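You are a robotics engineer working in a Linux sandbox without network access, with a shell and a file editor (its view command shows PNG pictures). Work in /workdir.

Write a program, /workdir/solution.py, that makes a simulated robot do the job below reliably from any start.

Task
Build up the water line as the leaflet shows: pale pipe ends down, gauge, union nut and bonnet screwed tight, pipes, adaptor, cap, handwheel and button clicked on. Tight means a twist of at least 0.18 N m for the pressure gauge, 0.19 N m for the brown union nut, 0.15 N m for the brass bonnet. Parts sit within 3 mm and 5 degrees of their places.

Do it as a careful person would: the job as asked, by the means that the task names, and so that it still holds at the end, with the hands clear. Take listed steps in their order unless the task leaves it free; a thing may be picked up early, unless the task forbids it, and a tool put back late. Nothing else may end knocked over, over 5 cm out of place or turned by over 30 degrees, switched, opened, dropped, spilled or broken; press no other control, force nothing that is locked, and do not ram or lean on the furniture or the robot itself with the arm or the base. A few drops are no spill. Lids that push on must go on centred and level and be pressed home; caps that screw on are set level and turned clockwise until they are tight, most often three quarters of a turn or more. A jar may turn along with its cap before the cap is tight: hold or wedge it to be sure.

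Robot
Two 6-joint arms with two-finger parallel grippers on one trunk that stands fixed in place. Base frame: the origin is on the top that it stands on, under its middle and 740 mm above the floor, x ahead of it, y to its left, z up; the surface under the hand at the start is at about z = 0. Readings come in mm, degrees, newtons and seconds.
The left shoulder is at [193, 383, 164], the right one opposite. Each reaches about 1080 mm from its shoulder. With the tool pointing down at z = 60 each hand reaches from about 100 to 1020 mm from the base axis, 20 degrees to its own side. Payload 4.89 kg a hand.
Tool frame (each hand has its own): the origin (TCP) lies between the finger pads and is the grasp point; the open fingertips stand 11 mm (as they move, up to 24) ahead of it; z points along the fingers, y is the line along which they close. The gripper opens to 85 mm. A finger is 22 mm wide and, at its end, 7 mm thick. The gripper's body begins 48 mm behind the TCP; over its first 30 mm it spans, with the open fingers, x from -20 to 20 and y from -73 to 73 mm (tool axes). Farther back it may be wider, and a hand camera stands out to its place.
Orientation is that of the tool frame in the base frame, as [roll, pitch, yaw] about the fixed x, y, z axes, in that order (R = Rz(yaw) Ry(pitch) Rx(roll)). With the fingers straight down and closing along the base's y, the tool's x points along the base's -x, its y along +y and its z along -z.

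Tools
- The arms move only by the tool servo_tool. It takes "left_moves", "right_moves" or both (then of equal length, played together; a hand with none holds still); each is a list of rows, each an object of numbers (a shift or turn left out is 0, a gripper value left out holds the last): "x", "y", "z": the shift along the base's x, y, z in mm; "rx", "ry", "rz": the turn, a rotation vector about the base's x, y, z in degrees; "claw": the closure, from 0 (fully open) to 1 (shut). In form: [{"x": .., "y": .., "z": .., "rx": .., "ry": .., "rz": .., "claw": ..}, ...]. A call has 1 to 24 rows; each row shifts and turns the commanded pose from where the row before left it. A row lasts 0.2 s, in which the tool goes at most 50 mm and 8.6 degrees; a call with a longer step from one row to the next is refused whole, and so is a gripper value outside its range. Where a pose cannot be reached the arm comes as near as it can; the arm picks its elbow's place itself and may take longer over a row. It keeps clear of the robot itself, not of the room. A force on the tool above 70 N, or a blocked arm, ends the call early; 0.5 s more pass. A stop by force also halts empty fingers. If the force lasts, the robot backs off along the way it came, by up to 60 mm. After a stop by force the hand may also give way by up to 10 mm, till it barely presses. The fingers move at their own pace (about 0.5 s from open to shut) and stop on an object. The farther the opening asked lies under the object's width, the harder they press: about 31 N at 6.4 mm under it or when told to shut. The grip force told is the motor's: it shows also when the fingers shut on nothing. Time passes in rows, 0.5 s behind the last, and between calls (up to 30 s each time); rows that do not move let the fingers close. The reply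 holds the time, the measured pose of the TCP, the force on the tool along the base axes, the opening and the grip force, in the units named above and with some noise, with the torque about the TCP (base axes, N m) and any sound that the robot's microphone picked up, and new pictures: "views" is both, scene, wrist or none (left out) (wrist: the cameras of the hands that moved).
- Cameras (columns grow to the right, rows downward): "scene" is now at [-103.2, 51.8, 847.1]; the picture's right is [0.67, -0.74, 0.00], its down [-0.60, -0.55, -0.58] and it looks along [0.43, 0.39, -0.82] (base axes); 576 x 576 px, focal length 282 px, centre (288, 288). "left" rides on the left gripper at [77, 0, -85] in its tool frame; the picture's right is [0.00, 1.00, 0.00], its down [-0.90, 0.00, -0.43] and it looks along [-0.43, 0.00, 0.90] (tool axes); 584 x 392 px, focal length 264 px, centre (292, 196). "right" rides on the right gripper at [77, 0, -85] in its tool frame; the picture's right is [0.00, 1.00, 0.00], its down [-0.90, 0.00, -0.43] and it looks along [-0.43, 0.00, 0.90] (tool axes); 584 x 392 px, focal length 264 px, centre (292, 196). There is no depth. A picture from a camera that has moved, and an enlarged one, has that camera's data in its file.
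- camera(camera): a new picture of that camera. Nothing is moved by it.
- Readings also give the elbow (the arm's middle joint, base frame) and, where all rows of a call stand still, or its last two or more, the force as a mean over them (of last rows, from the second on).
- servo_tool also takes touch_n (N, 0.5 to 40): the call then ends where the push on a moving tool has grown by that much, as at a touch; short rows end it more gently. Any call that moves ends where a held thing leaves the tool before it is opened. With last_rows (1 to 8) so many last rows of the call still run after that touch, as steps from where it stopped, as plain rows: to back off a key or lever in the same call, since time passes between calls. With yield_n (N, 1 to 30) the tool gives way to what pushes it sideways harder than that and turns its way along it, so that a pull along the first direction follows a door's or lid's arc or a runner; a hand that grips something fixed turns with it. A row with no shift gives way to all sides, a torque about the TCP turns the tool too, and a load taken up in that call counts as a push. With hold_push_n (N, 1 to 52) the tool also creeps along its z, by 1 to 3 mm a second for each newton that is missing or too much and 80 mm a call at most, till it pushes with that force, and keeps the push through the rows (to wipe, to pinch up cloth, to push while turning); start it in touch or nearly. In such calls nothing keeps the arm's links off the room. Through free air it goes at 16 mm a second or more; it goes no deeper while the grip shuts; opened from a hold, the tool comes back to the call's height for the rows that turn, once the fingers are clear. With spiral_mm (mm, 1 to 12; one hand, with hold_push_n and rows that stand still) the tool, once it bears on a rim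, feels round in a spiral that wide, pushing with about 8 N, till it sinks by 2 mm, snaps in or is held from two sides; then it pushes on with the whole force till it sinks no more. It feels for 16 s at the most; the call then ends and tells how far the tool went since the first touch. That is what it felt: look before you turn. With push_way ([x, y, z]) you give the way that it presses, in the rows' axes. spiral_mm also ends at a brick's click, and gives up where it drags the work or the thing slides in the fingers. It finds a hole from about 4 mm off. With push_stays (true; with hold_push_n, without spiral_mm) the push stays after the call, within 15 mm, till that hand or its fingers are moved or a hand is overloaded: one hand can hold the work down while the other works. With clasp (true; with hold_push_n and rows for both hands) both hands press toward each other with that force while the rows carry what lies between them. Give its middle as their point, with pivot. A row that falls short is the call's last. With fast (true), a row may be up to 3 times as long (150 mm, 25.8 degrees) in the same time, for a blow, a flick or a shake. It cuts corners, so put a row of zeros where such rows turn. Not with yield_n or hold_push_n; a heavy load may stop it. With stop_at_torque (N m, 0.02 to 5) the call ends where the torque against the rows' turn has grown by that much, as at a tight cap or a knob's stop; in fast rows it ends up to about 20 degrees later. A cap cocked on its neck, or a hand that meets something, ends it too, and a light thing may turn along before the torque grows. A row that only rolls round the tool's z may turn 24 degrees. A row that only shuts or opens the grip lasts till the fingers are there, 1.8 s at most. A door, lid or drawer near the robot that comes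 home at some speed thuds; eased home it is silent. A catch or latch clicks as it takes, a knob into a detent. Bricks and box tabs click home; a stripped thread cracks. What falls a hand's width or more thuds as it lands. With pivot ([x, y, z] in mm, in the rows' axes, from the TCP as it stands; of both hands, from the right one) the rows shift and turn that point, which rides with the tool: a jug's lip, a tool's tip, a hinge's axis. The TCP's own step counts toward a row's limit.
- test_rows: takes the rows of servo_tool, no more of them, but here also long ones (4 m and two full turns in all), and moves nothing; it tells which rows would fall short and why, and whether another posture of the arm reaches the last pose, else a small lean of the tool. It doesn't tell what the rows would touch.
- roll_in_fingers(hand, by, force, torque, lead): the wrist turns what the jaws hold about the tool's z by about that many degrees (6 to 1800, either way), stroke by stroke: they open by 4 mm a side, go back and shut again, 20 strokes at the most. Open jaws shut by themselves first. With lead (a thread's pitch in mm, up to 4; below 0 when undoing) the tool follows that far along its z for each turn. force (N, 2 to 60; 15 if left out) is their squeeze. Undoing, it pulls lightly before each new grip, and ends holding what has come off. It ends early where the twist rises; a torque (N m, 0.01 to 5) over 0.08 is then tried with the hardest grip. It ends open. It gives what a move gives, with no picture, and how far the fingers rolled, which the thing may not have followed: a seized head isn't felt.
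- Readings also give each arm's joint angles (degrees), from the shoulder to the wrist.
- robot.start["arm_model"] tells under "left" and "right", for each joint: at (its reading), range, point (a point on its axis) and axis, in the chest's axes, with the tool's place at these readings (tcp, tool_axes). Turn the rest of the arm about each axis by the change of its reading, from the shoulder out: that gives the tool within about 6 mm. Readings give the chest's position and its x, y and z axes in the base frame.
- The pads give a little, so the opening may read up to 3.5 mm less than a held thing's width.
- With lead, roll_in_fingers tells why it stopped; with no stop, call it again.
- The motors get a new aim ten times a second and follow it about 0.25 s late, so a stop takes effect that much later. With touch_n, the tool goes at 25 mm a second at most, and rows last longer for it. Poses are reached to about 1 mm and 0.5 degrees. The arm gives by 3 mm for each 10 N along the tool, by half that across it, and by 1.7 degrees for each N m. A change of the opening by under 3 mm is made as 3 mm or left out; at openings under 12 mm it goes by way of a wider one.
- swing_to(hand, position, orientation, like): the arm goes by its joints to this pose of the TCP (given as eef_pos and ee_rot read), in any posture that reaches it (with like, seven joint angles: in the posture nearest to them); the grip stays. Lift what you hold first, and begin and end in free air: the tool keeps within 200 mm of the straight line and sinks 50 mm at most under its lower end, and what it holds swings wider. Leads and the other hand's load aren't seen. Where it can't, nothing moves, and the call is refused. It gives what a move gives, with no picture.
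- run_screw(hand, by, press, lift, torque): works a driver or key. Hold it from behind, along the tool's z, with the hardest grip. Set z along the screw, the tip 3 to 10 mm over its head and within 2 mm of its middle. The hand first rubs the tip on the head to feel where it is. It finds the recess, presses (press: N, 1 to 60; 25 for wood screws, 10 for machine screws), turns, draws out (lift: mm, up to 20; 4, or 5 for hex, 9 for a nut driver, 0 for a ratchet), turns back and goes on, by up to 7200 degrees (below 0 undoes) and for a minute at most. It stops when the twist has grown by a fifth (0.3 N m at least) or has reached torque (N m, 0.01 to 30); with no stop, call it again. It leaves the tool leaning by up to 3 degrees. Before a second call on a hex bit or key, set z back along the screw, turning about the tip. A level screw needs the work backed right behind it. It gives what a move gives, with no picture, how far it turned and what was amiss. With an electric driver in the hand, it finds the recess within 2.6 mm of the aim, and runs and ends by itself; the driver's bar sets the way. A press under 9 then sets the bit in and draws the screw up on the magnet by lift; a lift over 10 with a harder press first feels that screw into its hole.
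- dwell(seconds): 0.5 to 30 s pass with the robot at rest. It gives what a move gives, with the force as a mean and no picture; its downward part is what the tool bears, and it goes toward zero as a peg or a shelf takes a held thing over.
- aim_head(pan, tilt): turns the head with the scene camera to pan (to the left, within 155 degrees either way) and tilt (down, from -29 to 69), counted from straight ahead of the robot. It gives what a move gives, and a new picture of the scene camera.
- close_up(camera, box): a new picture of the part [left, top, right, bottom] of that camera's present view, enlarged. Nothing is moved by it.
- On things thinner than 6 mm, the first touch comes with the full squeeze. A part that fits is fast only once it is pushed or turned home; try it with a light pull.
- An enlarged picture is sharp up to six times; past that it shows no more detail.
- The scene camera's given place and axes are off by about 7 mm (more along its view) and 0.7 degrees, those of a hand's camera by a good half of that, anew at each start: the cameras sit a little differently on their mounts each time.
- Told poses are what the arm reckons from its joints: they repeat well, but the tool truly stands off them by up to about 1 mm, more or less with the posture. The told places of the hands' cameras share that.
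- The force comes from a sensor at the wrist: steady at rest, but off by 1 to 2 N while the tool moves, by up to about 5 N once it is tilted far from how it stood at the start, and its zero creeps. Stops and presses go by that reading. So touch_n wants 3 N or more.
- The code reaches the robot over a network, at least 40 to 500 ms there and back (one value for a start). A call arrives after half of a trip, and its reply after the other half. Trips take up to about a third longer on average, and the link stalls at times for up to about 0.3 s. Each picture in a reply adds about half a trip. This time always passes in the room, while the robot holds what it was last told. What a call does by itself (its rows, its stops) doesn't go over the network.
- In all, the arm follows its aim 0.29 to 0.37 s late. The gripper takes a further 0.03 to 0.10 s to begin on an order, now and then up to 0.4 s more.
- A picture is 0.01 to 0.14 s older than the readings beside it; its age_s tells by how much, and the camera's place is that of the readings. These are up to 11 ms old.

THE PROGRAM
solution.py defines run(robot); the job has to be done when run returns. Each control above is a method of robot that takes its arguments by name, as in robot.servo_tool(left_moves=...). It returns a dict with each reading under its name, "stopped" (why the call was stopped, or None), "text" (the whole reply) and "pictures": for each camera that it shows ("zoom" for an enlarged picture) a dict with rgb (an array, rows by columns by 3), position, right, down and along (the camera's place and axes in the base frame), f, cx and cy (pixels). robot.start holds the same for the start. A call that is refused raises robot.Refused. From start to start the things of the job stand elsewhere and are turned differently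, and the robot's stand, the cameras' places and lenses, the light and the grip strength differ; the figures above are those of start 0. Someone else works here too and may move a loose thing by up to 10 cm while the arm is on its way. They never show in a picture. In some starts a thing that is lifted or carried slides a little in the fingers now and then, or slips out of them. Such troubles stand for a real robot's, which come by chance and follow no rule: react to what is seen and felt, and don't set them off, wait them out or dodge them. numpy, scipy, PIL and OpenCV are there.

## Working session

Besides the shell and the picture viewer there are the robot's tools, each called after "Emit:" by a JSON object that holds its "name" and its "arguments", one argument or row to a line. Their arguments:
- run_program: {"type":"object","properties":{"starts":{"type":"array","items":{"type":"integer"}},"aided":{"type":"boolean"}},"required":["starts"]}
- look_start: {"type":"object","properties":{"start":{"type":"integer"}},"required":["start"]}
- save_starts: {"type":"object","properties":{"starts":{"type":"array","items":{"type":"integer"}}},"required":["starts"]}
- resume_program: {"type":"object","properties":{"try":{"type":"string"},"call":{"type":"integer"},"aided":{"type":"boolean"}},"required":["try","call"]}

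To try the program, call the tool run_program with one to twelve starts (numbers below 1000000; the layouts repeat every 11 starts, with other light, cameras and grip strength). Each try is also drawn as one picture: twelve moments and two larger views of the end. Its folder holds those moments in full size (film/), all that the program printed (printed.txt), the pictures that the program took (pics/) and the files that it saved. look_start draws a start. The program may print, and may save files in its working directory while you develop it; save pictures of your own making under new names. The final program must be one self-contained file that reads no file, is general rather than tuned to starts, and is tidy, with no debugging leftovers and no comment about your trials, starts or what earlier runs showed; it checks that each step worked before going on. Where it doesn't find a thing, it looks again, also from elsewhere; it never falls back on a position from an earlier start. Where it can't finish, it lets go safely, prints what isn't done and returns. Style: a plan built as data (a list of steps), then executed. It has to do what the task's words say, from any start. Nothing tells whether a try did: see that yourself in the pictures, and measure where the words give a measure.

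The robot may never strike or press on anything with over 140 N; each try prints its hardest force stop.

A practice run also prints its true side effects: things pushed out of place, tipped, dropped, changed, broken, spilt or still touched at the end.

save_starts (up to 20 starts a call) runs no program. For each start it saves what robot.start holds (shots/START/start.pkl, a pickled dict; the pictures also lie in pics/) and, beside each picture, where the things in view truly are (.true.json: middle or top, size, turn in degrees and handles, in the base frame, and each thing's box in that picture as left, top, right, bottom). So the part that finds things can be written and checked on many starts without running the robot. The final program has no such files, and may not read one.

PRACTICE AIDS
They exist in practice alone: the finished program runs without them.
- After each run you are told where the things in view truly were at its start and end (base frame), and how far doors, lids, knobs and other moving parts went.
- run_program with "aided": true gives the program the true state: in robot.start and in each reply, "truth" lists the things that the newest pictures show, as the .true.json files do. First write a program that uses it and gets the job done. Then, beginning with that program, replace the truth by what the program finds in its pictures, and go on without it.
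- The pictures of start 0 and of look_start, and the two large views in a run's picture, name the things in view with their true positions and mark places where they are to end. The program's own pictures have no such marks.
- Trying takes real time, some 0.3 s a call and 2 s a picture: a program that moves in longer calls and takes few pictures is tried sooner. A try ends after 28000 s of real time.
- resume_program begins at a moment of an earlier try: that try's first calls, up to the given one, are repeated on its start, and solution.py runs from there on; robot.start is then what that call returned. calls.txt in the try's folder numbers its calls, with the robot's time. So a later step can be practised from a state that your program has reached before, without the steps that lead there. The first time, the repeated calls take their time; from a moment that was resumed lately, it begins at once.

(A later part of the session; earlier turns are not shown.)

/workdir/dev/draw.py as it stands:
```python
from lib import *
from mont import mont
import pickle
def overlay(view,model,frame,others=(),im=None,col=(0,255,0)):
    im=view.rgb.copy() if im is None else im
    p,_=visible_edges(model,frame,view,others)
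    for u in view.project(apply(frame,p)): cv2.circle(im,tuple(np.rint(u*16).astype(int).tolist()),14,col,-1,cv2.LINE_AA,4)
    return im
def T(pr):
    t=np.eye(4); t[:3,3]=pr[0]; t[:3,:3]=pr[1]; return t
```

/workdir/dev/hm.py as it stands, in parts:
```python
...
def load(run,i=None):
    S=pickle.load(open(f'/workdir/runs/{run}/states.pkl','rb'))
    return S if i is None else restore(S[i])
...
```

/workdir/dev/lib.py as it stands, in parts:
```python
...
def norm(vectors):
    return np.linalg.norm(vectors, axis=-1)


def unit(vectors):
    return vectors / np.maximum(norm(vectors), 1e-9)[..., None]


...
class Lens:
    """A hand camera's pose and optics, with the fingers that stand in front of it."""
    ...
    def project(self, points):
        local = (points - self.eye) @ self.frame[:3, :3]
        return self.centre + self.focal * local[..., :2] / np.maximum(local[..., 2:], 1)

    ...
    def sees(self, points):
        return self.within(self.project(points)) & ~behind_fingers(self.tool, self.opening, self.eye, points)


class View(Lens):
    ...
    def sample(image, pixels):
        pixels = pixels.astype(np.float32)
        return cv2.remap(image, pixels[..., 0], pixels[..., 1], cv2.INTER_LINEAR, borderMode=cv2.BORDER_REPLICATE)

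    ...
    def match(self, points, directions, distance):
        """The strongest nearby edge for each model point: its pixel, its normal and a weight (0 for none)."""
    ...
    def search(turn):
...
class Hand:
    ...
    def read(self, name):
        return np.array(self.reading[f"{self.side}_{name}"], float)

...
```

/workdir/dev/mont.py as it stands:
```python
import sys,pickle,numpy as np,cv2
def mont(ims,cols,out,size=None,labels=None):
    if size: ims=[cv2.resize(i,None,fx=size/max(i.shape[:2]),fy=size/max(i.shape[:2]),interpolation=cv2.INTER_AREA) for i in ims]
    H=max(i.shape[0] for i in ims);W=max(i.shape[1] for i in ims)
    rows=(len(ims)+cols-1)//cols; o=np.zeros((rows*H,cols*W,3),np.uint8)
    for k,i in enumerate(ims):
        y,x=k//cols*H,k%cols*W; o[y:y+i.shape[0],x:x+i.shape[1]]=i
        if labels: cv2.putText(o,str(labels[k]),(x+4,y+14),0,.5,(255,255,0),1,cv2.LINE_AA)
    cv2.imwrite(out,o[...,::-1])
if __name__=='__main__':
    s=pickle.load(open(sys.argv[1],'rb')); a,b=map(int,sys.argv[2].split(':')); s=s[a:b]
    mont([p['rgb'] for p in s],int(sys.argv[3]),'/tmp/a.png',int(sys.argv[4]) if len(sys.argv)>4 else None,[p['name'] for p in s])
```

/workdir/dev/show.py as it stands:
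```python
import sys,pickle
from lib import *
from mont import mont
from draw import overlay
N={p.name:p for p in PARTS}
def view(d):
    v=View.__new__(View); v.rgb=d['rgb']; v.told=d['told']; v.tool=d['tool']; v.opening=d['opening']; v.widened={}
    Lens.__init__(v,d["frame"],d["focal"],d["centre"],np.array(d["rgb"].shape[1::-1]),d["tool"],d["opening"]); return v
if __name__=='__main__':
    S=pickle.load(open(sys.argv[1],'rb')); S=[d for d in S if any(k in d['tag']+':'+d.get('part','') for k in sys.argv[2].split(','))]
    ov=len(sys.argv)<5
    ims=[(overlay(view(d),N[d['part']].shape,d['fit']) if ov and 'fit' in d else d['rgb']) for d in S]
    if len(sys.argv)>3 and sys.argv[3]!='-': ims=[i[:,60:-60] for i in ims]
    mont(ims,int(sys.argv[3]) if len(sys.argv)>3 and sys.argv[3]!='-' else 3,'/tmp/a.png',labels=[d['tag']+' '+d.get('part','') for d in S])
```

View /workdir/runs/036_start32/film.png

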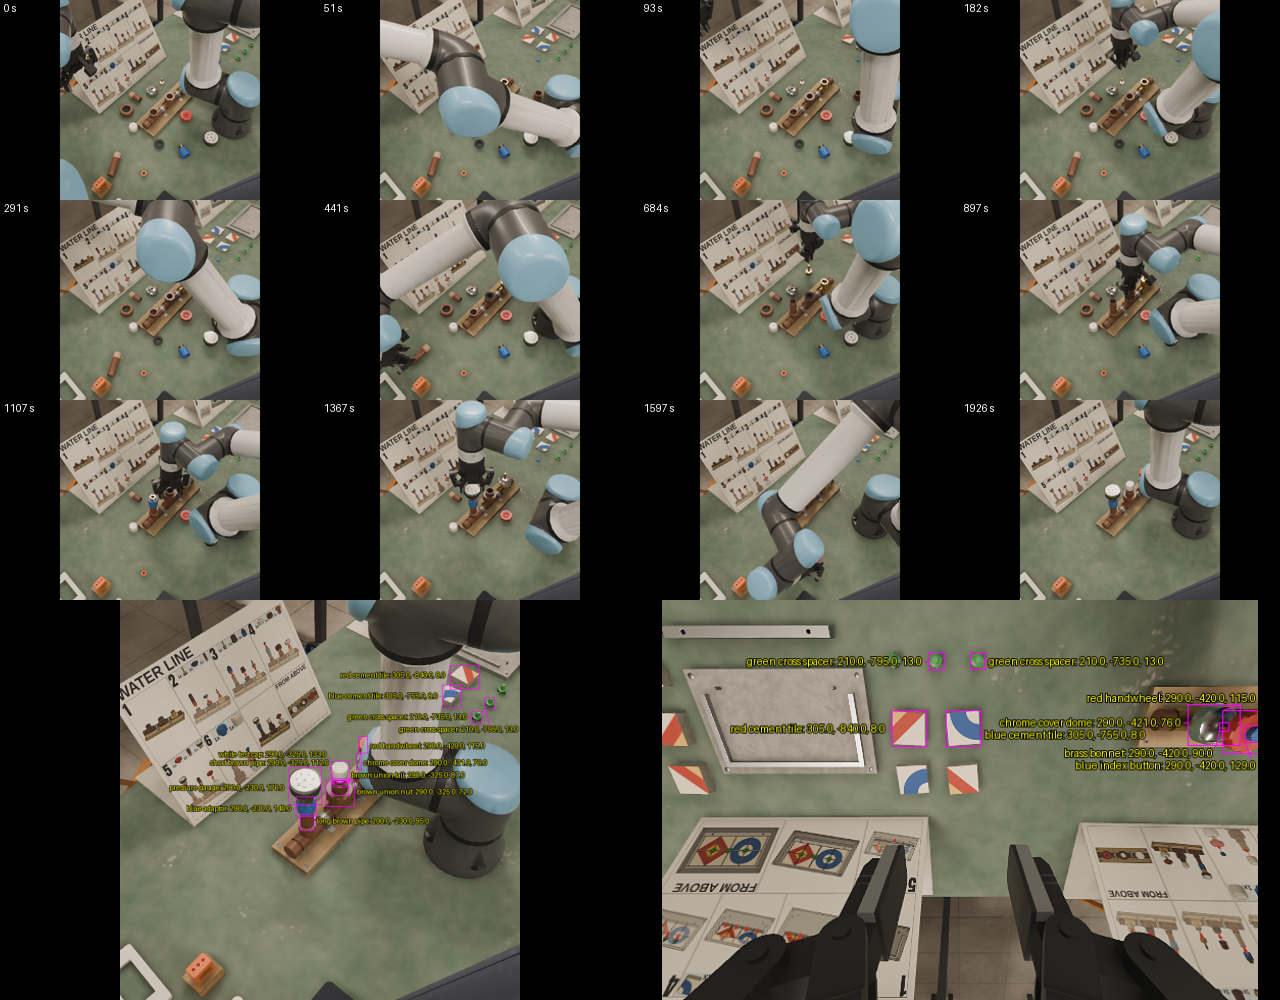

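```bash
cd /workdir/runs && sed -n '/^12[7-9] /p;/^13[01] /p;/^27[7-9] /p;/^28[0-3] /p' 036_start32/moves.txt | cut -c1-190; grep -A6 -E "^(217|531) STEP" 036_start32/log.txt | grep -E "take|righting" | cut -c1-150; sed -n '/^39[5-9] /p;/^40[0-5] /p' 036_start32/moves.txt | cut -c1-170; head -c 1200 036_start32/calls.txt; ls 036_start32/pics | head -3;  ls 036_start32/pics | wc -l; du -sh .
```

```text
127 230.8 r 15 [-0.3, 0.8, -65.2, 0.1, -0.1, 0.2]  {'touch_n': 7} -> [210.4, -166.5, 29.7] P  F [0.2, 0.2, -0.5] M 0.0 w 48.1 0.0  
128 232.2 r 1 [0, 0, 0, 0, 0, 0] 24.0  -> [210.4, -166.5, 29.7] P  F [0.2, 0.4, -0.4] M 0.01 w 25.2 4.3  
129 233.7 r 3 [0.0, 0.0, 10.0, 0.0, 0.0, 0.0]  {'touch_n': 8} -> [210.9, -166.3, 39.1] P [-78.4 157.9   9.4] F [0.3, 0.0, -1.4] M -0.02 w 25.2 4.1  
130 235.8 r 6 [0.0, 0.0, 50.0, 0.0, 0.0, 0.0]   -> [210.3, -166.3, 89.4] P [-79.  157.9  59.7] F [-0.1, -0.2, -0.9] M -0.03 w 25.2 3.9  
131 237.5 r 22 [79.4, -158.7, 70.5, 0.0, 0.1, -105.1]   -> [243.6, -193.3, 108.0] P [-45.7 130.9  78.3] F [-1.0, 0.3, -0.7] M -0.01 w 23.9 0.0 STOP ['stopped in row 4 (right hand): the held 
277 551.7 r 1 [0, 0, 0, 0, 0, 0] 0.0  -> [121.7, -574.8, 25.5] P  F [-1.7, -0.6, -1.4] M -0.14 w 30.7 39.7  
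278 553.2 r 3 [0.0, 0.0, 10.0, 0.0, 0.0, 0.0]  {'touch_n': 8} -> [121.7, -574.7, 34.6] P [-156.6 -224.    23.2] F [-2.3, -0.5, -3.0] M -0.23 w 30.7 40.6  
279 555.2 r 6 [0.0, 0.0, 50.0, 0.0, 0.0, 0.0]   -> [121.4, -574.7, 84.8] P [-156.9 -224.    73.4] F [-1.7, 0.4, -2.8] M -0.22 w 30.7 41.0  
280 561.0 r 24 [269.9, 91.8, -16.2, -23.6, -115.4, 146.5]   -> [390.7, -482.7, 68.6] P [ 100.8 -146.5   40.3] F [-1.9, 0.0, -2.4] M -0.22 w 30.7 40.2  
281 562.5 r 3 [9.6, 12.7, -0.4, 0.3, -5.1, 6.1]   -> [400.5, -470.5, 68.1] P [ 111.9 -134.2   39.8] F [-2.1, -0.6, -2.1] M -0.24 w 30.7 40.5  
283 564.5 r 3 [0.4, -0.6, -15.5, 0.6, 0.3, 0.2]   -> [401.0, -471.4, 52.1] P [ 112.2 -134.1   24.5] F [-1.2, 0.2, -1.4] M -0.15 w 8.8 40.1 STOP ['stopped in row 3 (right hand): the held thin
232   take True slant 0 w 25.2 4.3
531   righting lean 90 -> 0 drop 0 rest 0 w 31
552   take True slant 45 w 30.7 39.7
395 810.4 r 16 [-0.5, -0.5, 0.1, -0.1, 0.3, 119.8]   -> [290.1, -419.6, 96.9] P [  1.4 -96.   62.5] F [0.0, 1.5, -1.7] M 0.0 w 43.2 0.2  
396 812.3 r 1 [0, 0, 0, 0, 0, 0] 0.0  -> [289.6, -419.8, 97.0] P [  0.9 -96.3  62.6] F [-2.6, 0.1, -1.1] M 0.0 w 26.8 40.6  
397 815.8 r 16 [-0.5, -1.1, -0.6, 0.0, -0.0, -120.0]  {'stop_at_torque': 0.1} -> [289.2, -419.8, 96.5] P [ -1.2 -94.9  62.1] F [-0.6, 2.6, -1.0] M -0.14 w 26.8 40.9 STOP 
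398 817.1 r 2 [0.0, 0.0, -0.0, -0.0, -0.0, -3.0]   -> [289.3, -419.8, 96.5] P [ -1.1 -94.8  62.1] F [-0.3, 1.5, -1.6] M 0.17 w 26.8 41.3  
399 818.4 r 2 [0.0, 0.0, -0.0, 0.0, 0.0, -3.0]   -> [289.2, -419.8, 96.5] P [ -1.2 -94.7  62.1] F [-0.2, 1.2, -1.1] M 0.2 w 26.8 40.9  
400 819.6 r 2 [0.0, 0.0, -0.0, 0.0, -0.0, -3.0]   -> [289.2, -419.8, 96.5] P [ -1.2 -94.7  62.1] F [0.0, 1.2, -1.7] M 0.23 w 26.8 40.9  
401 820.9 r 2 [0.0, 0.0, -0.0, 0.0, -0.0, -3.0]   -> [289.3, -420.0, 96.3] P [ -1.1 -94.8  61.9] F [-0.2, 0.7, -1.8] M 0.27 w 26.8 40.8  
402 822.1 r 2 [0.0, 0.0, -0.0, 0.0, 0.0, -3.0]   -> [289.3, -420.0, 96.3] P [ -1.  -94.7  61.9] F [-0.3, 1.3, -1.9] M 0.29 w 26.8 40.4  
403 823.3 r 1 [0, 0, 0, 0, 0, 0] 43.0  -> [289.3, -420.0, 96.3] P [ -1.  -94.7  61.9] F [-0.2, 1.7, -1.8] M 0.01 w 43.2 0.1  
404 825.4 r 6 [0.7, -0.0, 50.0, 0.0, 0.0, 0.0]   -> [289.5, -419.9, 146.4] P  F [0.1, 1.3, -2.1] M -0.02 w 43.2 0.2  
405 831.1 r 24 [-14.0, 5.8, 39.9, -6.4, -1.7, 141.2]   -> [276.0, -414.1, 186.1] P  F [0.0, 0.9, -2.5] M -0.02 w 43.2 0.1  
1 1.6 s servo_tool
2 3.1 s servo_tool
3 4.3 s servo_tool
4 5.7 s servo_tool
5 7.3 s servo_tool
6 13.1 s servo_tool
7 14.7 s servo_tool
8 18.0 s servo_tool
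9 18.1 s close_up
10 18.4 s close_up
11 18.8 s close_up
12 19.0 s close_up
13 23.2 s servo_tool
14 26.5 s servo_tool
15 26.7 s close_up
16 26.9 s close_up
17 27.2 s close_up
18 27.5 s close_up
19 29.8 s servo_tool
20 33.2 s servo_tool
21 33.4 s close_up
22 33.6 s close_up
23 33.9 s close_up
24 34.3 s close_up
25 38.6 s servo_tool
26 38.7 s close_up
27 39.0 s close_up
28 39.3 s close_up
29 39.6 s close_up
30 45.8 s servo_tool
31 46.8 s servo_tool
32 47.0 s close_up
33 47.3 s close_up
34 47.5 s close_up
35 47.8 s close_up
36 51.1 s servo_tool
37 51.3 s close_up
38 51.5 s close_up
39 51.8 s close_up
40 52.0 s close_up
41 57.1 s servo_tool
42 57.3 s close_up
43 57.5 s close_up
44 57.8 s close_up
45 58.1 s close_up
46 64.4 s servo_tool
47 65.8 s servo_tool
48 66.0 s close_up
49 66.3 s close_up
50 66.5 s close_up
51 66.8 s close_up
52 72.0 s servo_tool
53 72.2 s close_up
54 72.4 s close_up
55 72.7 s close_up
56 73.0 s close_up
57 79.1 s servo_tool
58 80.1 s servo_tool
59 80.3 s close_up
60 80.6 s close_up
61 80.8 s close_up
62 81.1 s c000_left.json
000_left.png
000_right.json
548
4.0G	.
```

```bash
cd /workdir/dev && cat > lf.py <<'E'
from show import *
import glob,json,re
best={}
for f in sorted(glob.glob('/workdir/runs/03[2-9]*/survey0.pkl')): best[int(re.search(r'start(\d+)',f)[1])%11]=f
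ims=[];L=[]
for n,f in sorted(best.items()):
    S=pickle.load(open(f,'rb')); M=S['manifold']; T=[t for j in glob.glob(f'/workdir/shots/{n}/**/*.true.json',recursive=True) for t in (lambda x:x if isinstance(x,list) else x.get('things',[]))(json.load(open(j))) if t['name']=='leaflet']
    T.sort(key=lambda t:abs(t['centre'][1]-M[1,3])); c=np.array(T[0]['centre'],float) if T else np.array([575,M[1,3],133.])
    up=unit(np.array([116,0,265.])); u,v=np.meshgrid(np.linspace(-215,215,400),np.linspace(150,-150,280)); P=c+u[...,None]*[0,-1,0]+v[...,None]*up
    def score(d):
        l=Lens(d['frame'],d['focal'],d['centre'],np.array([1168,784]),d['tool'],d['opening']); p=P[::20,::20].reshape(-1,3)
        return l.sees(p).mean()*unit(l.eye-c)@np.array([-.92,0,.4])
    d=max(S['shots'],key=score); vw=view(dict(d,rgb=cv2.imdecode(d['rgb'],1) if d['rgb'].ndim<3 else d['rgb']))
    ims.append(vw.sample(vw.rgb,vw.project(P))); L.append(str(n))
mont(ims,4,'/tmp/a.png',labels=L); print(L)
E
python3 lf.py
```

```text
['0', '1', '2', '3', '4', '5', '6', '7', '8', '9', '10']
```

View /tmp/a.png

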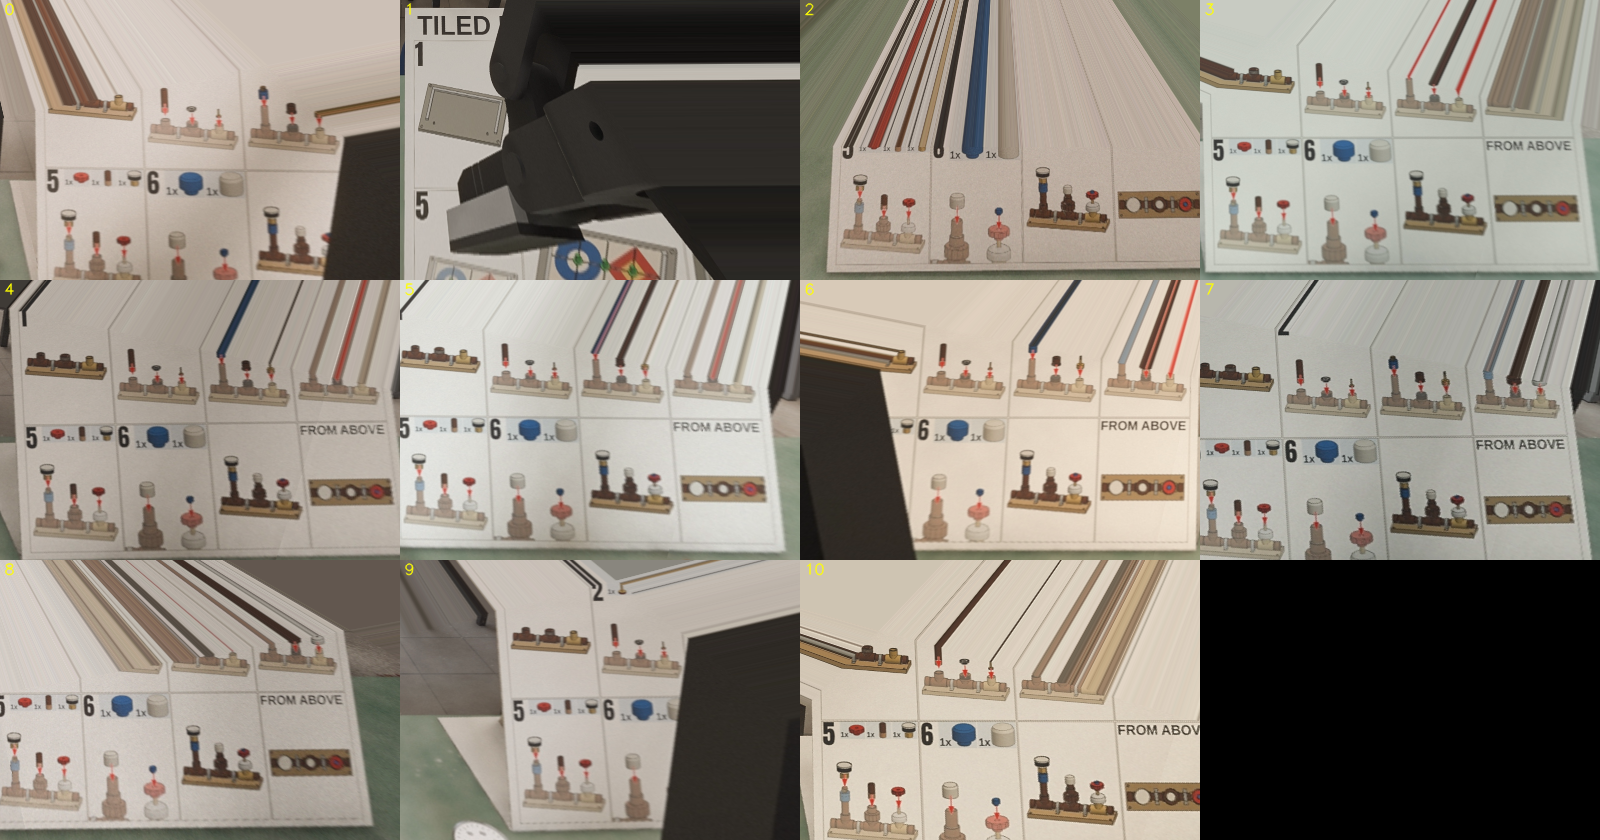

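```bash
cd /workdir/dev && cat > sup.py <<'E'
"lowest supports of the looks, by part"
import re,glob,collections,sys,numpy as np
R=collections.defaultdict(list)
for f in sorted(glob.glob('/workdir/runs/'+(sys.argv[1] if len(sys.argv)>1 else '03[2-9]')+'*/log.txt')):
    prev=''
    for l in open(f):
        m=re.match(r'(\d+) +(on_line|in_hand|receiver) (.*) sup ([\d.]+) d \[(.*?)\] lean ([\d.]+)',l)
        if m and not(m[2]=='on_line' and ('TROUBLE' in prev or 'on_line' in prev)):
            d=np.array(m[5].split(),float); R[m[2],m[3]].append((float(m[4]),f.split('/')[-2][1:].replace('_start','s')+'@'+m[1],np.linalg.norm(d),float(m[6])))
        prev=l
for k,v in sorted(R.items()):
    v.sort(); print(*k,len(v),'med %.2f'%v[len(v)//2][0],[(a[0],a[1]) for a in v[:2]],'maxd %.1f'%max(a[2] for a in v),'maxlean %.1f'%max(a[3] for a in v) if k[0]=='on_line' else '')
E
python3 sup.py | sed "s/'//g"
```

```text
in_hand black union gasket 27 med 0.89 [(0.78, 34s13@199), (0.78, 35s2@330)] maxd 1.8 
in_hand blue adaptor 46 med 0.95 [(0.87, 35s2@1513), (0.89, 35s10@1076)] maxd 2.7 
in_hand blue index button 23 med 0.98 [(0.79, 35s10@2884), (0.89, 34s15@1694)] maxd 1.6 
in_hand brass bonnet 39 med 0.83 [(0.68, 32s5@335), (0.74, 33s5@390)] maxd 3.6 
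in_hand brass jumper 26 med 0.88 [(0.0, 33s8@245), (0.8, 32s5@173)] maxd 2.9 
in_hand brown union nut 27 med 0.92 [(0.82, 33s5@161), (0.86, 35s2@2531)] maxd 1.7 
in_hand brown union tail 30 med 0.90 [(0.67, 34s13@576), (0.72, 32s0@982)] maxd 2.0 
in_hand chrome cover dome 25 med 0.88 [(0.74, 32s0@1155), (0.79, 33s0@861)] maxd 1.6 
in_hand long brown pipe 46 med 0.86 [(0.72, 33s5@341), (0.72, 34s14@297)] maxd 4.5 
in_hand orange strainer washer 23 med 0.93 [(0.83, 35s2@2711), (0.85, 33s0@1102)] maxd 1.9 
in_hand pressure gauge 20 med 0.96 [(0.92, 36s30@1302), (0.93, 35s9@2160)] maxd 2.3 
in_hand red handwheel 18 med 0.83 [(0.72, 34s14@1315), (0.74, 35s2@3055)] maxd 2.5 
in_hand short brown pipe 39 med 0.84 [(0.66, 34s15@1580), (0.67, 32s1@1491)] maxd 4.7 
in_hand white test cap 25 med 0.96 [(0.81, 35s10@3080), (0.81, 35s9@3287)] maxd 2.1 
on_line black union gasket 19 med 0.90 [(0.72, 34s13@222), (0.76, 36s32@397)] maxd 0.9 maxlean 2.7
on_line blue adaptor 19 med 0.94 [(0.69, 34s13@693), (0.76, 36s32@1011)] maxd 1.2 maxlean 3.6
on_line blue index button 13 med 0.96 [(0.94, 33s5@1571), (0.94, 34s14@1526)] maxd 0.9 maxlean 0.4
on_line brass bonnet 18 med 0.78 [(0.72, 35s2@1048), (0.73, 34s14@518)] maxd 1.6 maxlean 1.2
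on_line brass jumper 19 med 0.91 [(0.81, 34s13@182), (0.84, 33s5@244)] maxd 1.7 maxlean 2.0
on_line brown union nut 18 med 0.85 [(0.78, 33s0@1080), (0.82, 32s8@1355)] maxd 0.7 maxlean 0.7
on_line brown union tail 19 med 0.91 [(0.85, 34s13@600), (0.86, 33s0@674)] maxd 1.2 maxlean 0.5
on_line chrome cover dome 18 med 0.89 [(0.8, 33s5@820), (0.85, 34s14@748)] maxd 1.4 maxlean 0.8
on_line long brown pipe 19 med 0.78 [(0.75, 34s13@344), (0.75, 36s24@332)] maxd 1.1 maxlean 0.6
on_line orange strainer washer 17 med 0.97 [(0.87, 36s32@1286), (0.93, 32s8@1402)] maxd 1.9 maxlean 1.4
on_line pressure gauge 15 med 0.91 [(0.81, 34s15@1506), (0.83, 36s32@1567)] maxd 1.3 maxlean 1.0
on_line red handwheel 14 med 0.83 [(0.77, 34s14@1350), (0.79, 35s9@2639)] maxd 0.5 maxlean 0.5
on_line short brown pipe 14 med 0.75 [(0.73, 33s8@1712), (0.74, 33s5@1529)] maxd 1.1 maxlean 1.5
on_line white test cap 13 med 0.98 [(0.93, 35s10@3171), (0.94, 33s0@1673)] maxd 1.3 maxlean 0.5
receiver black union gasket 20 med 0.93 [(0.89, 32s8@789), (0.89, 35s7@1255)] maxd 0.9 
receiver blue adaptor 20 med 0.93 [(0.69, 34s13@1102), (0.73, 35s2@2753)] maxd 1.4 
receiver brass bonnet 35 med 0.80 [(0.64, 35s10@1170), (0.71, 35s10@1135)] maxd 0.9 
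receiver brass jumper 19 med 0.92 [(0.85, 36s32@700), (0.87, 34s13@404)] maxd 1.7 
receiver brown union tail 32 med 0.78 [(0.67, 34s13@929), (0.68, 32s1@856)] maxd 1.3 
receiver long brown pipe 21 med 0.87 [(0.78, 32s1@736), (0.8, 33s8@931)] maxd 0.8 
receiver orange strainer washer 17 med 0.96 [(0.91, 32s1@1198), (0.91, 33s8@1323)] maxd 2.1 
receiver port 82 med 0.96 [(0.84, 35s10@279), (0.84, 35s9@454)] maxd 0.8 
receiver red handwheel 15 med 0.82 [(0.74, 36s28@1436), (0.75, 35s9@3010)] maxd 0.6 
receiver short brown pipe 14 med 0.79 [(0.72, 36s28@1483), (0.74, 33s8@1813)] maxd 1.5 
```

```bash
cd /workdir && awk 'length>120{print FILENAME":"FNR": "length}' src/*.py; python3 -m pyflakes dev/lib.py 2>&1 | head; python3 - <<'E'
import ast,re,collections
s=open('/workdir/dev/lib.py').read(); t=ast.parse(s)
names=collections.Counter(re.findall(r'[A-Za-z_][A-Za-z_0-9]*',re.sub(r'""".*?"""|#[^\n]*','',s,flags=re.S)))
for n in ast.walk(t):
    if isinstance(n,(ast.FunctionDef,ast.ClassDef)) and names[n.name]<2: print('unused',n.name)
    if isinstance(n,ast.FunctionDef):
        used=collections.Counter(x.id for x in ast.walk(n) if isinstance(x,ast.Name) and isinstance(x.ctx,ast.Load))
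        for a in n.args.args:
            if a.arg not in used and a.arg!='self': print('unused arg',n.name,a.arg)
        for x in ast.walk(n):
            if isinstance(x,ast.Name) and isinstance(x.ctx,ast.Store) and x.id not in used and x.id!='_': print('unused var',n.name,x.id)
        if not ast.get_docstring(n) and len(n.body)>3: print('no doc',n.name)
    if isinstance(n,ast.Assign):
        for x in ast.walk(n.targets[0]):
            if isinstance(x,ast.Name) and x.id.isupper() and names[x.id]<2: print('unused const',x.id)
            if isinstance(x,ast.Attribute) and isinstance(x.ctx,ast.Store) and names[x.attr]<2: print('unused attr',x.attr)
E
```

```text
src/50_view.py:78: 126
src/62_chart.py:39: 123
src/62_chart.py:54: 138
src/62_chart.py:113: 121
src/75_scout.py:143: 127
src/75_scout.py:148: 121
src/75_scout.py:153: 124
src/75_scout.py:185: 122
src/75_scout.py:188: 121
src/75_scout.py:268: 130
src/85_fit.py:91: 124
src/85_fit.py:139: 132
src/85_fit.py:169: 121
python3.13: No module named pyflakes
unused const CAMERA
unused run
no doc run
no doc __init__
no doc _links
no doc __init__
no doc search
no doc __init__
no doc __init__
no doc __init__
no doc __init__
no doc __init__
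no doc fit
no doc rate
```

```bash
cd /workdir/runs && grep -h -E "^[0-9]+   snaps" 03[2-6]*/log.txt | awk '{print $3}' | sort | uniq -c; grep -h -o -E "heard[^]]*" 03[2-6]*/moves.txt | sed -E "s/[0-9.]+/N/g; s/'.*//" | sort | uniq -c; grep -c "'touch_n': 34" 03[2-6]*/moves.txt | grep -v ":0"; grep -h "fast" 03*/log.txt | cut -c1-100; for r in 036*; do awk '/stop_at_torque/{f=1} f&&/ -3.0\]/{for(i=1;i<=NF;i++) if($i=="M") m=$(i+1); g=1; next} g&&/\[0, 0, 0, 0, 0, 0\]/{printf "%s(%s) ",m,$1; g=0; f=0} END{print ""}' $r/moves.txt; done
```

```text
     92 1
     92 heard: snap
     13 heard: thud
034_start13/moves.txt:2
035_start10/moves.txt:2
0.03(231) 0.28(258) 0.01(433) 0.34(455) 0.1(538) 0.43(590) 
0.26(284) 1.21(434) 0.11(513) 0.44(566) 
0.26(301) -0.06(473) 0.14(478) 0.12(566) 0.38(620) 
0.29(403) 0.36(562) 0.12(657) 0.52(707) 
```

```bash
cd /workdir/runs && awk '$1>=466 && $1<=479' 036_start30/moves.txt | cut -c1-185; echo; awk '$1>=428 && $1<=435' 036_start28/moves.txt | cut -c1-185
```

```text
466 1166.0 r 2 [0.0, -0.0, -0.0, -0.0, 0.0, -3.0]   -> [340.2, -275.0, 87.1] P [ 0.7 -0.6 61.9] F [6.4, -5.0, 0.0] M -0.05 w 52.0 41.4  
467 1167.5 r 2 [0.0, -0.0, -0.0, -0.0, 0.0, -3.0]   -> [340.1, -275.0, 87.2] P [ 0.7 -0.6 62. ] F [10.0, -3.8, -4.1] M -0.04 w 52.0 40.6  
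468 1169.0 r 2 [0.0, -0.0, -0.0, 0.0, 0.0, -3.0]   -> [340.2, -275.0, 87.1] P [ 0.7 -0.6 61.9] F [-6.1, -0.2, 4.4] M 0.03 w 52.0 40.9  
469 1170.6 r 2 [0.0, -0.0, -0.0, 0.0, 0.0, -3.0]   -> [340.1, -275.0, 87.2] P [ 0.6 -0.7 62. ] F [1.1, -4.9, 0.0] M -0.03 w 52.0 40.6  
470 1172.1 r 2 [0.0, -0.0, -0.0, 0.0, 0.0, -3.0]   -> [340.2, -274.9, 87.1] P [ 0.7 -0.6 61.9] F [1.3, -6.8, -0.1] M -0.04 w 52.0 40.5  
471 1173.7 r 2 [0.0, -0.0, -0.0, 0.0, -0.0, -3.0]   -> [340.2, -275.0, 87.0] P [ 0.6 -0.6 61.8] F [11.0, -0.9, -9.7] M -0.06 w 52.0 40.5  
472 1176.4 r 6 [-0.1, -0.4, -0.2, 0.0, 0.0, -33.0]  {'stop_at_torque': 0.1} -> [340.2, -275.1, 86.8] P [ 0.4 -0.6 61.6] F [-3.6, -0.2, 3.5] M 0.0 w 52.0 40.3  
473 1178.8 r 1 [0, 0, 0, 0, 0, 0] 65.0  -> [340.2, -275.1, 86.7] P [ 0.4 -0.6 61.5] F [-0.2, -0.5, -0.3] M -0.02 w 65.2 0.1  
474 1183.2 r 16 [-0.7, 0.4, 0.5, 0.1, 0.0, 120.0]   -> [340.1, -274.7, 87.5] P [ 0.6 -0.2 62.3] F [-0.6, -0.2, 0.1] M -0.02 w 65.2 0.0  
475 1185.4 r 1 [0, 0, 0, 0, 0, 0] 0.0  -> [339.9, -275.0, 88.0] P [ 0.4 -0.5 62.8] F [-0.4, -0.9, 0.1] M -0.01 w 52.0 40.7  
476 1190.5 r 16 [0.4, -0.3, -0.8, -0.0, 0.0, -120.0]  {'stop_at_torque': 0.1} -> [340.2, -274.9, 87.1] P [ 0.5 -0.4 61.9] F [-0.4, -0.7, 0.2] M -0.13 w 52.0 40.6 STOP ['stopped in row 1
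477 1192.1 r 2 [0.0, -0.0, -0.0, 0.0, -0.0, -3.0]   -> [340.2, -274.9, 87.1] P [ 0.5 -0.4 61.9] F [0.2, -1.2, -0.5] M 0.14 w 52.0 40.5  
478 1193.6 r 1 [0, 0, 0, 0, 0, 0] 65.0  -> [340.2, -274.9, 87.1] P [ 0.5 -0.4 61.9] F [0.3, -0.8, -0.3] M -0.01 w 65.2 0.0  
479 1197.9 r 16 [-0.0, -0.1, -0.8, 0.3, -0.0, 117.9]   -> [339.9, -274.9, 85.4] P [ 0.2 -0.3 60.2] F [-0.1, -0.3, 0.3] M -0.01 w 65.2 0.1  

428 939.3 l 2 [-0.0, -0.0, -0.0, 0.0, 0.0, -3.0]   -> [340.7, 324.8, 86.6] P [-0.4  0.4 60.2] F [1.3, 0.3, -0.9] M 0.26 w 51.9 30.4  
429 940.5 l 2 [-0.0, -0.0, -0.0, 0.0, 0.0, -3.0]   -> [340.6, 324.8, 86.5] P [-0.5  0.4 60.1] F [0.9, 0.1, -1.1] M 0.32 w 51.9 30.9  
430 941.6 l 2 [-0.0, -0.0, -0.0, 0.0, 0.0, -3.0]   -> [340.6, 324.8, 86.5] P [-0.5  0.4 60.1] F [1.0, 0.4, -0.7] M 0.36 w 51.9 30.2  
431 942.8 l 2 [-0.0, -0.0, -0.0, -0.0, 0.0, -3.0]   -> [340.6, 324.8, 86.5] P [-0.5  0.4 60.1] F [0.7, 0.2, -0.7] M 0.34 w 51.9 30.6  
432 944.0 l 2 [-0.0, -0.0, -0.0, 0.0, 0.0, -3.0]   -> [340.6, 324.8, 86.5] P [-0.6  0.5 60.1] F [0.9, 0.3, -0.8] M 0.35 w 51.9 29.9  
433 945.2 l 2 [-0.0, -0.0, -0.0, -0.0, 0.0, -3.0]   -> [340.5, 324.9, 86.5] P [-0.7  0.5 60.1] F [1.1, -0.4, -0.8] M 1.21 w 52.5 31.4  
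434 946.3 l 1 [0, 0, 0, 0, 0, 0] 65.0  -> [340.5, 324.9, 86.4] P [-0.7  0.5 60. ] F [0.9, 0.6, -0.7] M 0.02 w 65.7 0.1  
435 948.3 l 6 [-0.4, 0.1, 50.0, 0.0, 0.0, 0.0]   -> [339.5, 324.9, 136.7] P  F [0.9, 0.7, -1.4] M 0.01 w 65.7 0.0  
```

```bash
cd /workdir/runs && awk '($1>=455 && $1<=465)||($1>=480 && $1<=492)' 036_start30/moves.txt | cut -c1-175 | sed -E 's/\[-?0.0, -?0.0, -?0.0, -?0.0, -?0.0,/[/'; grep -E "union nut" 036_start30/log.txt | cut -c1-130
```

```text
455 1148.9 r 2 [ -3.0]   -> [340.2, -275.0, 87.3] P [ 0.7 -0.6 62.1] F [1.3, -5.1, -0.2] M 0.04 w 52.0 40.6  
456 1150.4 r 2 [ -3.0]   -> [340.1, -275.0, 87.3] P [ 0.6 -0.7 62.1] F [1.8, -4.8, 0.4] M 0.04 w 52.0 40.8  
457 1152.0 r 2 [ -3.0]   -> [340.1, -275.0, 87.3] P [ 0.6 -0.7 62.1] F [1.9, -5.0, 0.4] M 0.03 w 52.0 40.4  
458 1153.6 r 2 [ -3.0]   -> [340.1, -275.0, 87.3] P [ 0.6 -0.7 62.1] F [1.2, -5.4, -0.1] M 0.02 w 52.0 40.3  
459 1155.1 r 2 [ -3.0]   -> [340.1, -275.0, 87.3] P [ 0.7 -0.7 62.1] F [-5.9, -5.6, 10.2] M -0.06 w 52.0 40.8  
460 1156.6 r 2 [ -3.0]   -> [340.1, -275.0, 87.2] P [ 0.6 -0.6 62. ] F [5.5, -3.3, -0.2] M -0.02 w 52.0 40.4  
461 1158.2 r 2 [ -3.0]   -> [340.1, -275.0, 87.1] P [ 0.6 -0.6 61.9] F [7.7, -0.7, -3.4] M -0.02 w 52.0 40.2  
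462 1159.7 r 2 [ -3.0]   -> [340.1, -274.9, 87.2] P [ 0.6 -0.6 62. ] F [6.1, -3.2, -5.6] M 0.04 w 52.0 40.6  
463 1161.4 r 2 [ -3.0]   -> [340.1, -275.0, 87.2] P [ 0.7 -0.6 62. ] F [1.1, -1.0, -0.1] M -0.05 w 52.0 40.0  
464 1162.9 r 2 [ -3.0]   -> [340.2, -275.0, 87.1] P [ 0.6 -0.6 61.9] F [-5.4, -1.7, 8.8] M -0.04 w 52.0 41.2  
465 1164.4 r 2 [ -3.0]   -> [340.2, -275.0, 87.0] P [ 0.6 -0.6 61.8] F [3.6, -2.3, -1.0] M -0.02 w 52.0 40.6  
480 1200.1 r 1 [0, 0, 0, 0, 0, 0] 0.0  -> [340.0, -274.9, 85.6] P [ 0.3 -0.3 60.4] F [0.1, -0.2, -0.1] M 0.0 w 52.7 39.9  
481 1201.7 r 2 [ -3.0]   -> [340.0, -274.9, 85.6] P [ 0.3 -0.3 60.4] F [0.3, -0.4, 0.2] M 0.18 w 52.7 40.4  
482 1203.2 r 2 [ -3.0]   -> [340.0, -274.9, 85.6] P [ 0.3 -0.3 60.4] F [0.3, -0.5, -0.4] M 0.22 w 52.7 40.4  
483 1204.7 r 2 [ -3.0]   -> [340.0, -274.8, 85.6] P [ 0.3 -0.2 60.4] F [-0.4, -0.8, -0.2] M 0.26 w 52.7 40.1  
484 1206.3 r 2 [ -3.0]   -> [340.0, -274.8, 85.5] P [ 0.3 -0.2 60.3] F [0.0, -0.3, 0.0] M 0.3 w 52.7 40.4  
485 1207.8 r 2 [ -3.0]   -> [340.0, -274.8, 85.5] P [ 0.3 -0.2 60.3] F [0.3, -1.7, -0.1] M 0.34 w 52.7 40.4  
486 1209.3 r 1 [0, 0, 0, 0, 0, 0] 65.0  -> [340.0, -274.8, 85.5] P [ 0.3 -0.2 60.3] F [0.1, -1.0, 0.1] M -0.01 w 65.5 0.2  
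487 1211.7 r 6 [-0.6, 0.4, 50.0, 0.0, 0.0, 0.0]   -> [339.4, -274.9, 135.6] P  F [0.2, -0.2, -0.2] M -0.03 w 65.5 0.1  
488 1217.6 r 24 [-12.2, 1.7, 27.7, 6.9, -4.3, -141.8]   -> [327.6, -272.7, 163.6] P  F [0.3, -0.8, 0.2] M -0.02 w 65.5 0.1  
489 1219.6 r 4 [-0.9, 0.1, 1.6, 0.7, -0.2, -8.8]   -> [326.5, -272.5, 164.9] P  F [-0.3, -0.1, -0.1] M -0.01 w 65.5 0.0  
491 1225.0 r 18 [11.1, -60.0, -19.3, 38.3, -18.9, 83.5]   -> [337.3, -332.0, 145.4] P  F [-0.2, 0.6, 0.7] M -0.03 w 65.5 0.1  
181  stand brown union nut
217   make_out brown union nut sup 0.78 d [-0.4 -0.5  0. ] lean 0.0 | err [0. 0.] foot 0.0 tilt 0
217   make_out brown union nut sup 0.35 d [2.4 1.9 0. ] lean 180.0 | err [4. 1.] foot 0.0 tilt 0
217   make_out brown union nut sup 0.78 d [ 0.3 -1.3  0. ] lean 0.0 | err [0. 0.] foot 0.0 tilt 0
235   in_hand brown union nut sup 0.90 d [-0.2 -0.4 -0.2] lean 0.1 | err [0. 0.] foot 40.0 tilt 0
992 STEP brown union nut call 401
996   make_out brown union nut sup 0.85 d [ 0.1 -0.1  0. ] lean 0.0 | err [ 0. -0.] foot 0.0 tilt 0
996   make_out brown union nut sup 0.35 d [-0.7  0.8  0. ] lean 180.0 | err [-3.  3.] foot 0.0 tilt 0
996   make_out brown union nut sup 0.84 d [ 0.1 -0.1  0. ] lean 0.0 | err [ 0. -0.] foot 0.0 tilt 0
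1013   in_hand brown union nut sup 0.91 d [-0.  -0.  -0.4] lean 0.5 | err [ 0. -0.] foot 163.0 tilt 0
1225   on_line brown union nut sup 0.86 d [ 0.  -0.5  0.4] lean 0.1 | err [-0. -0.] foot 60.0 tilt 0
```

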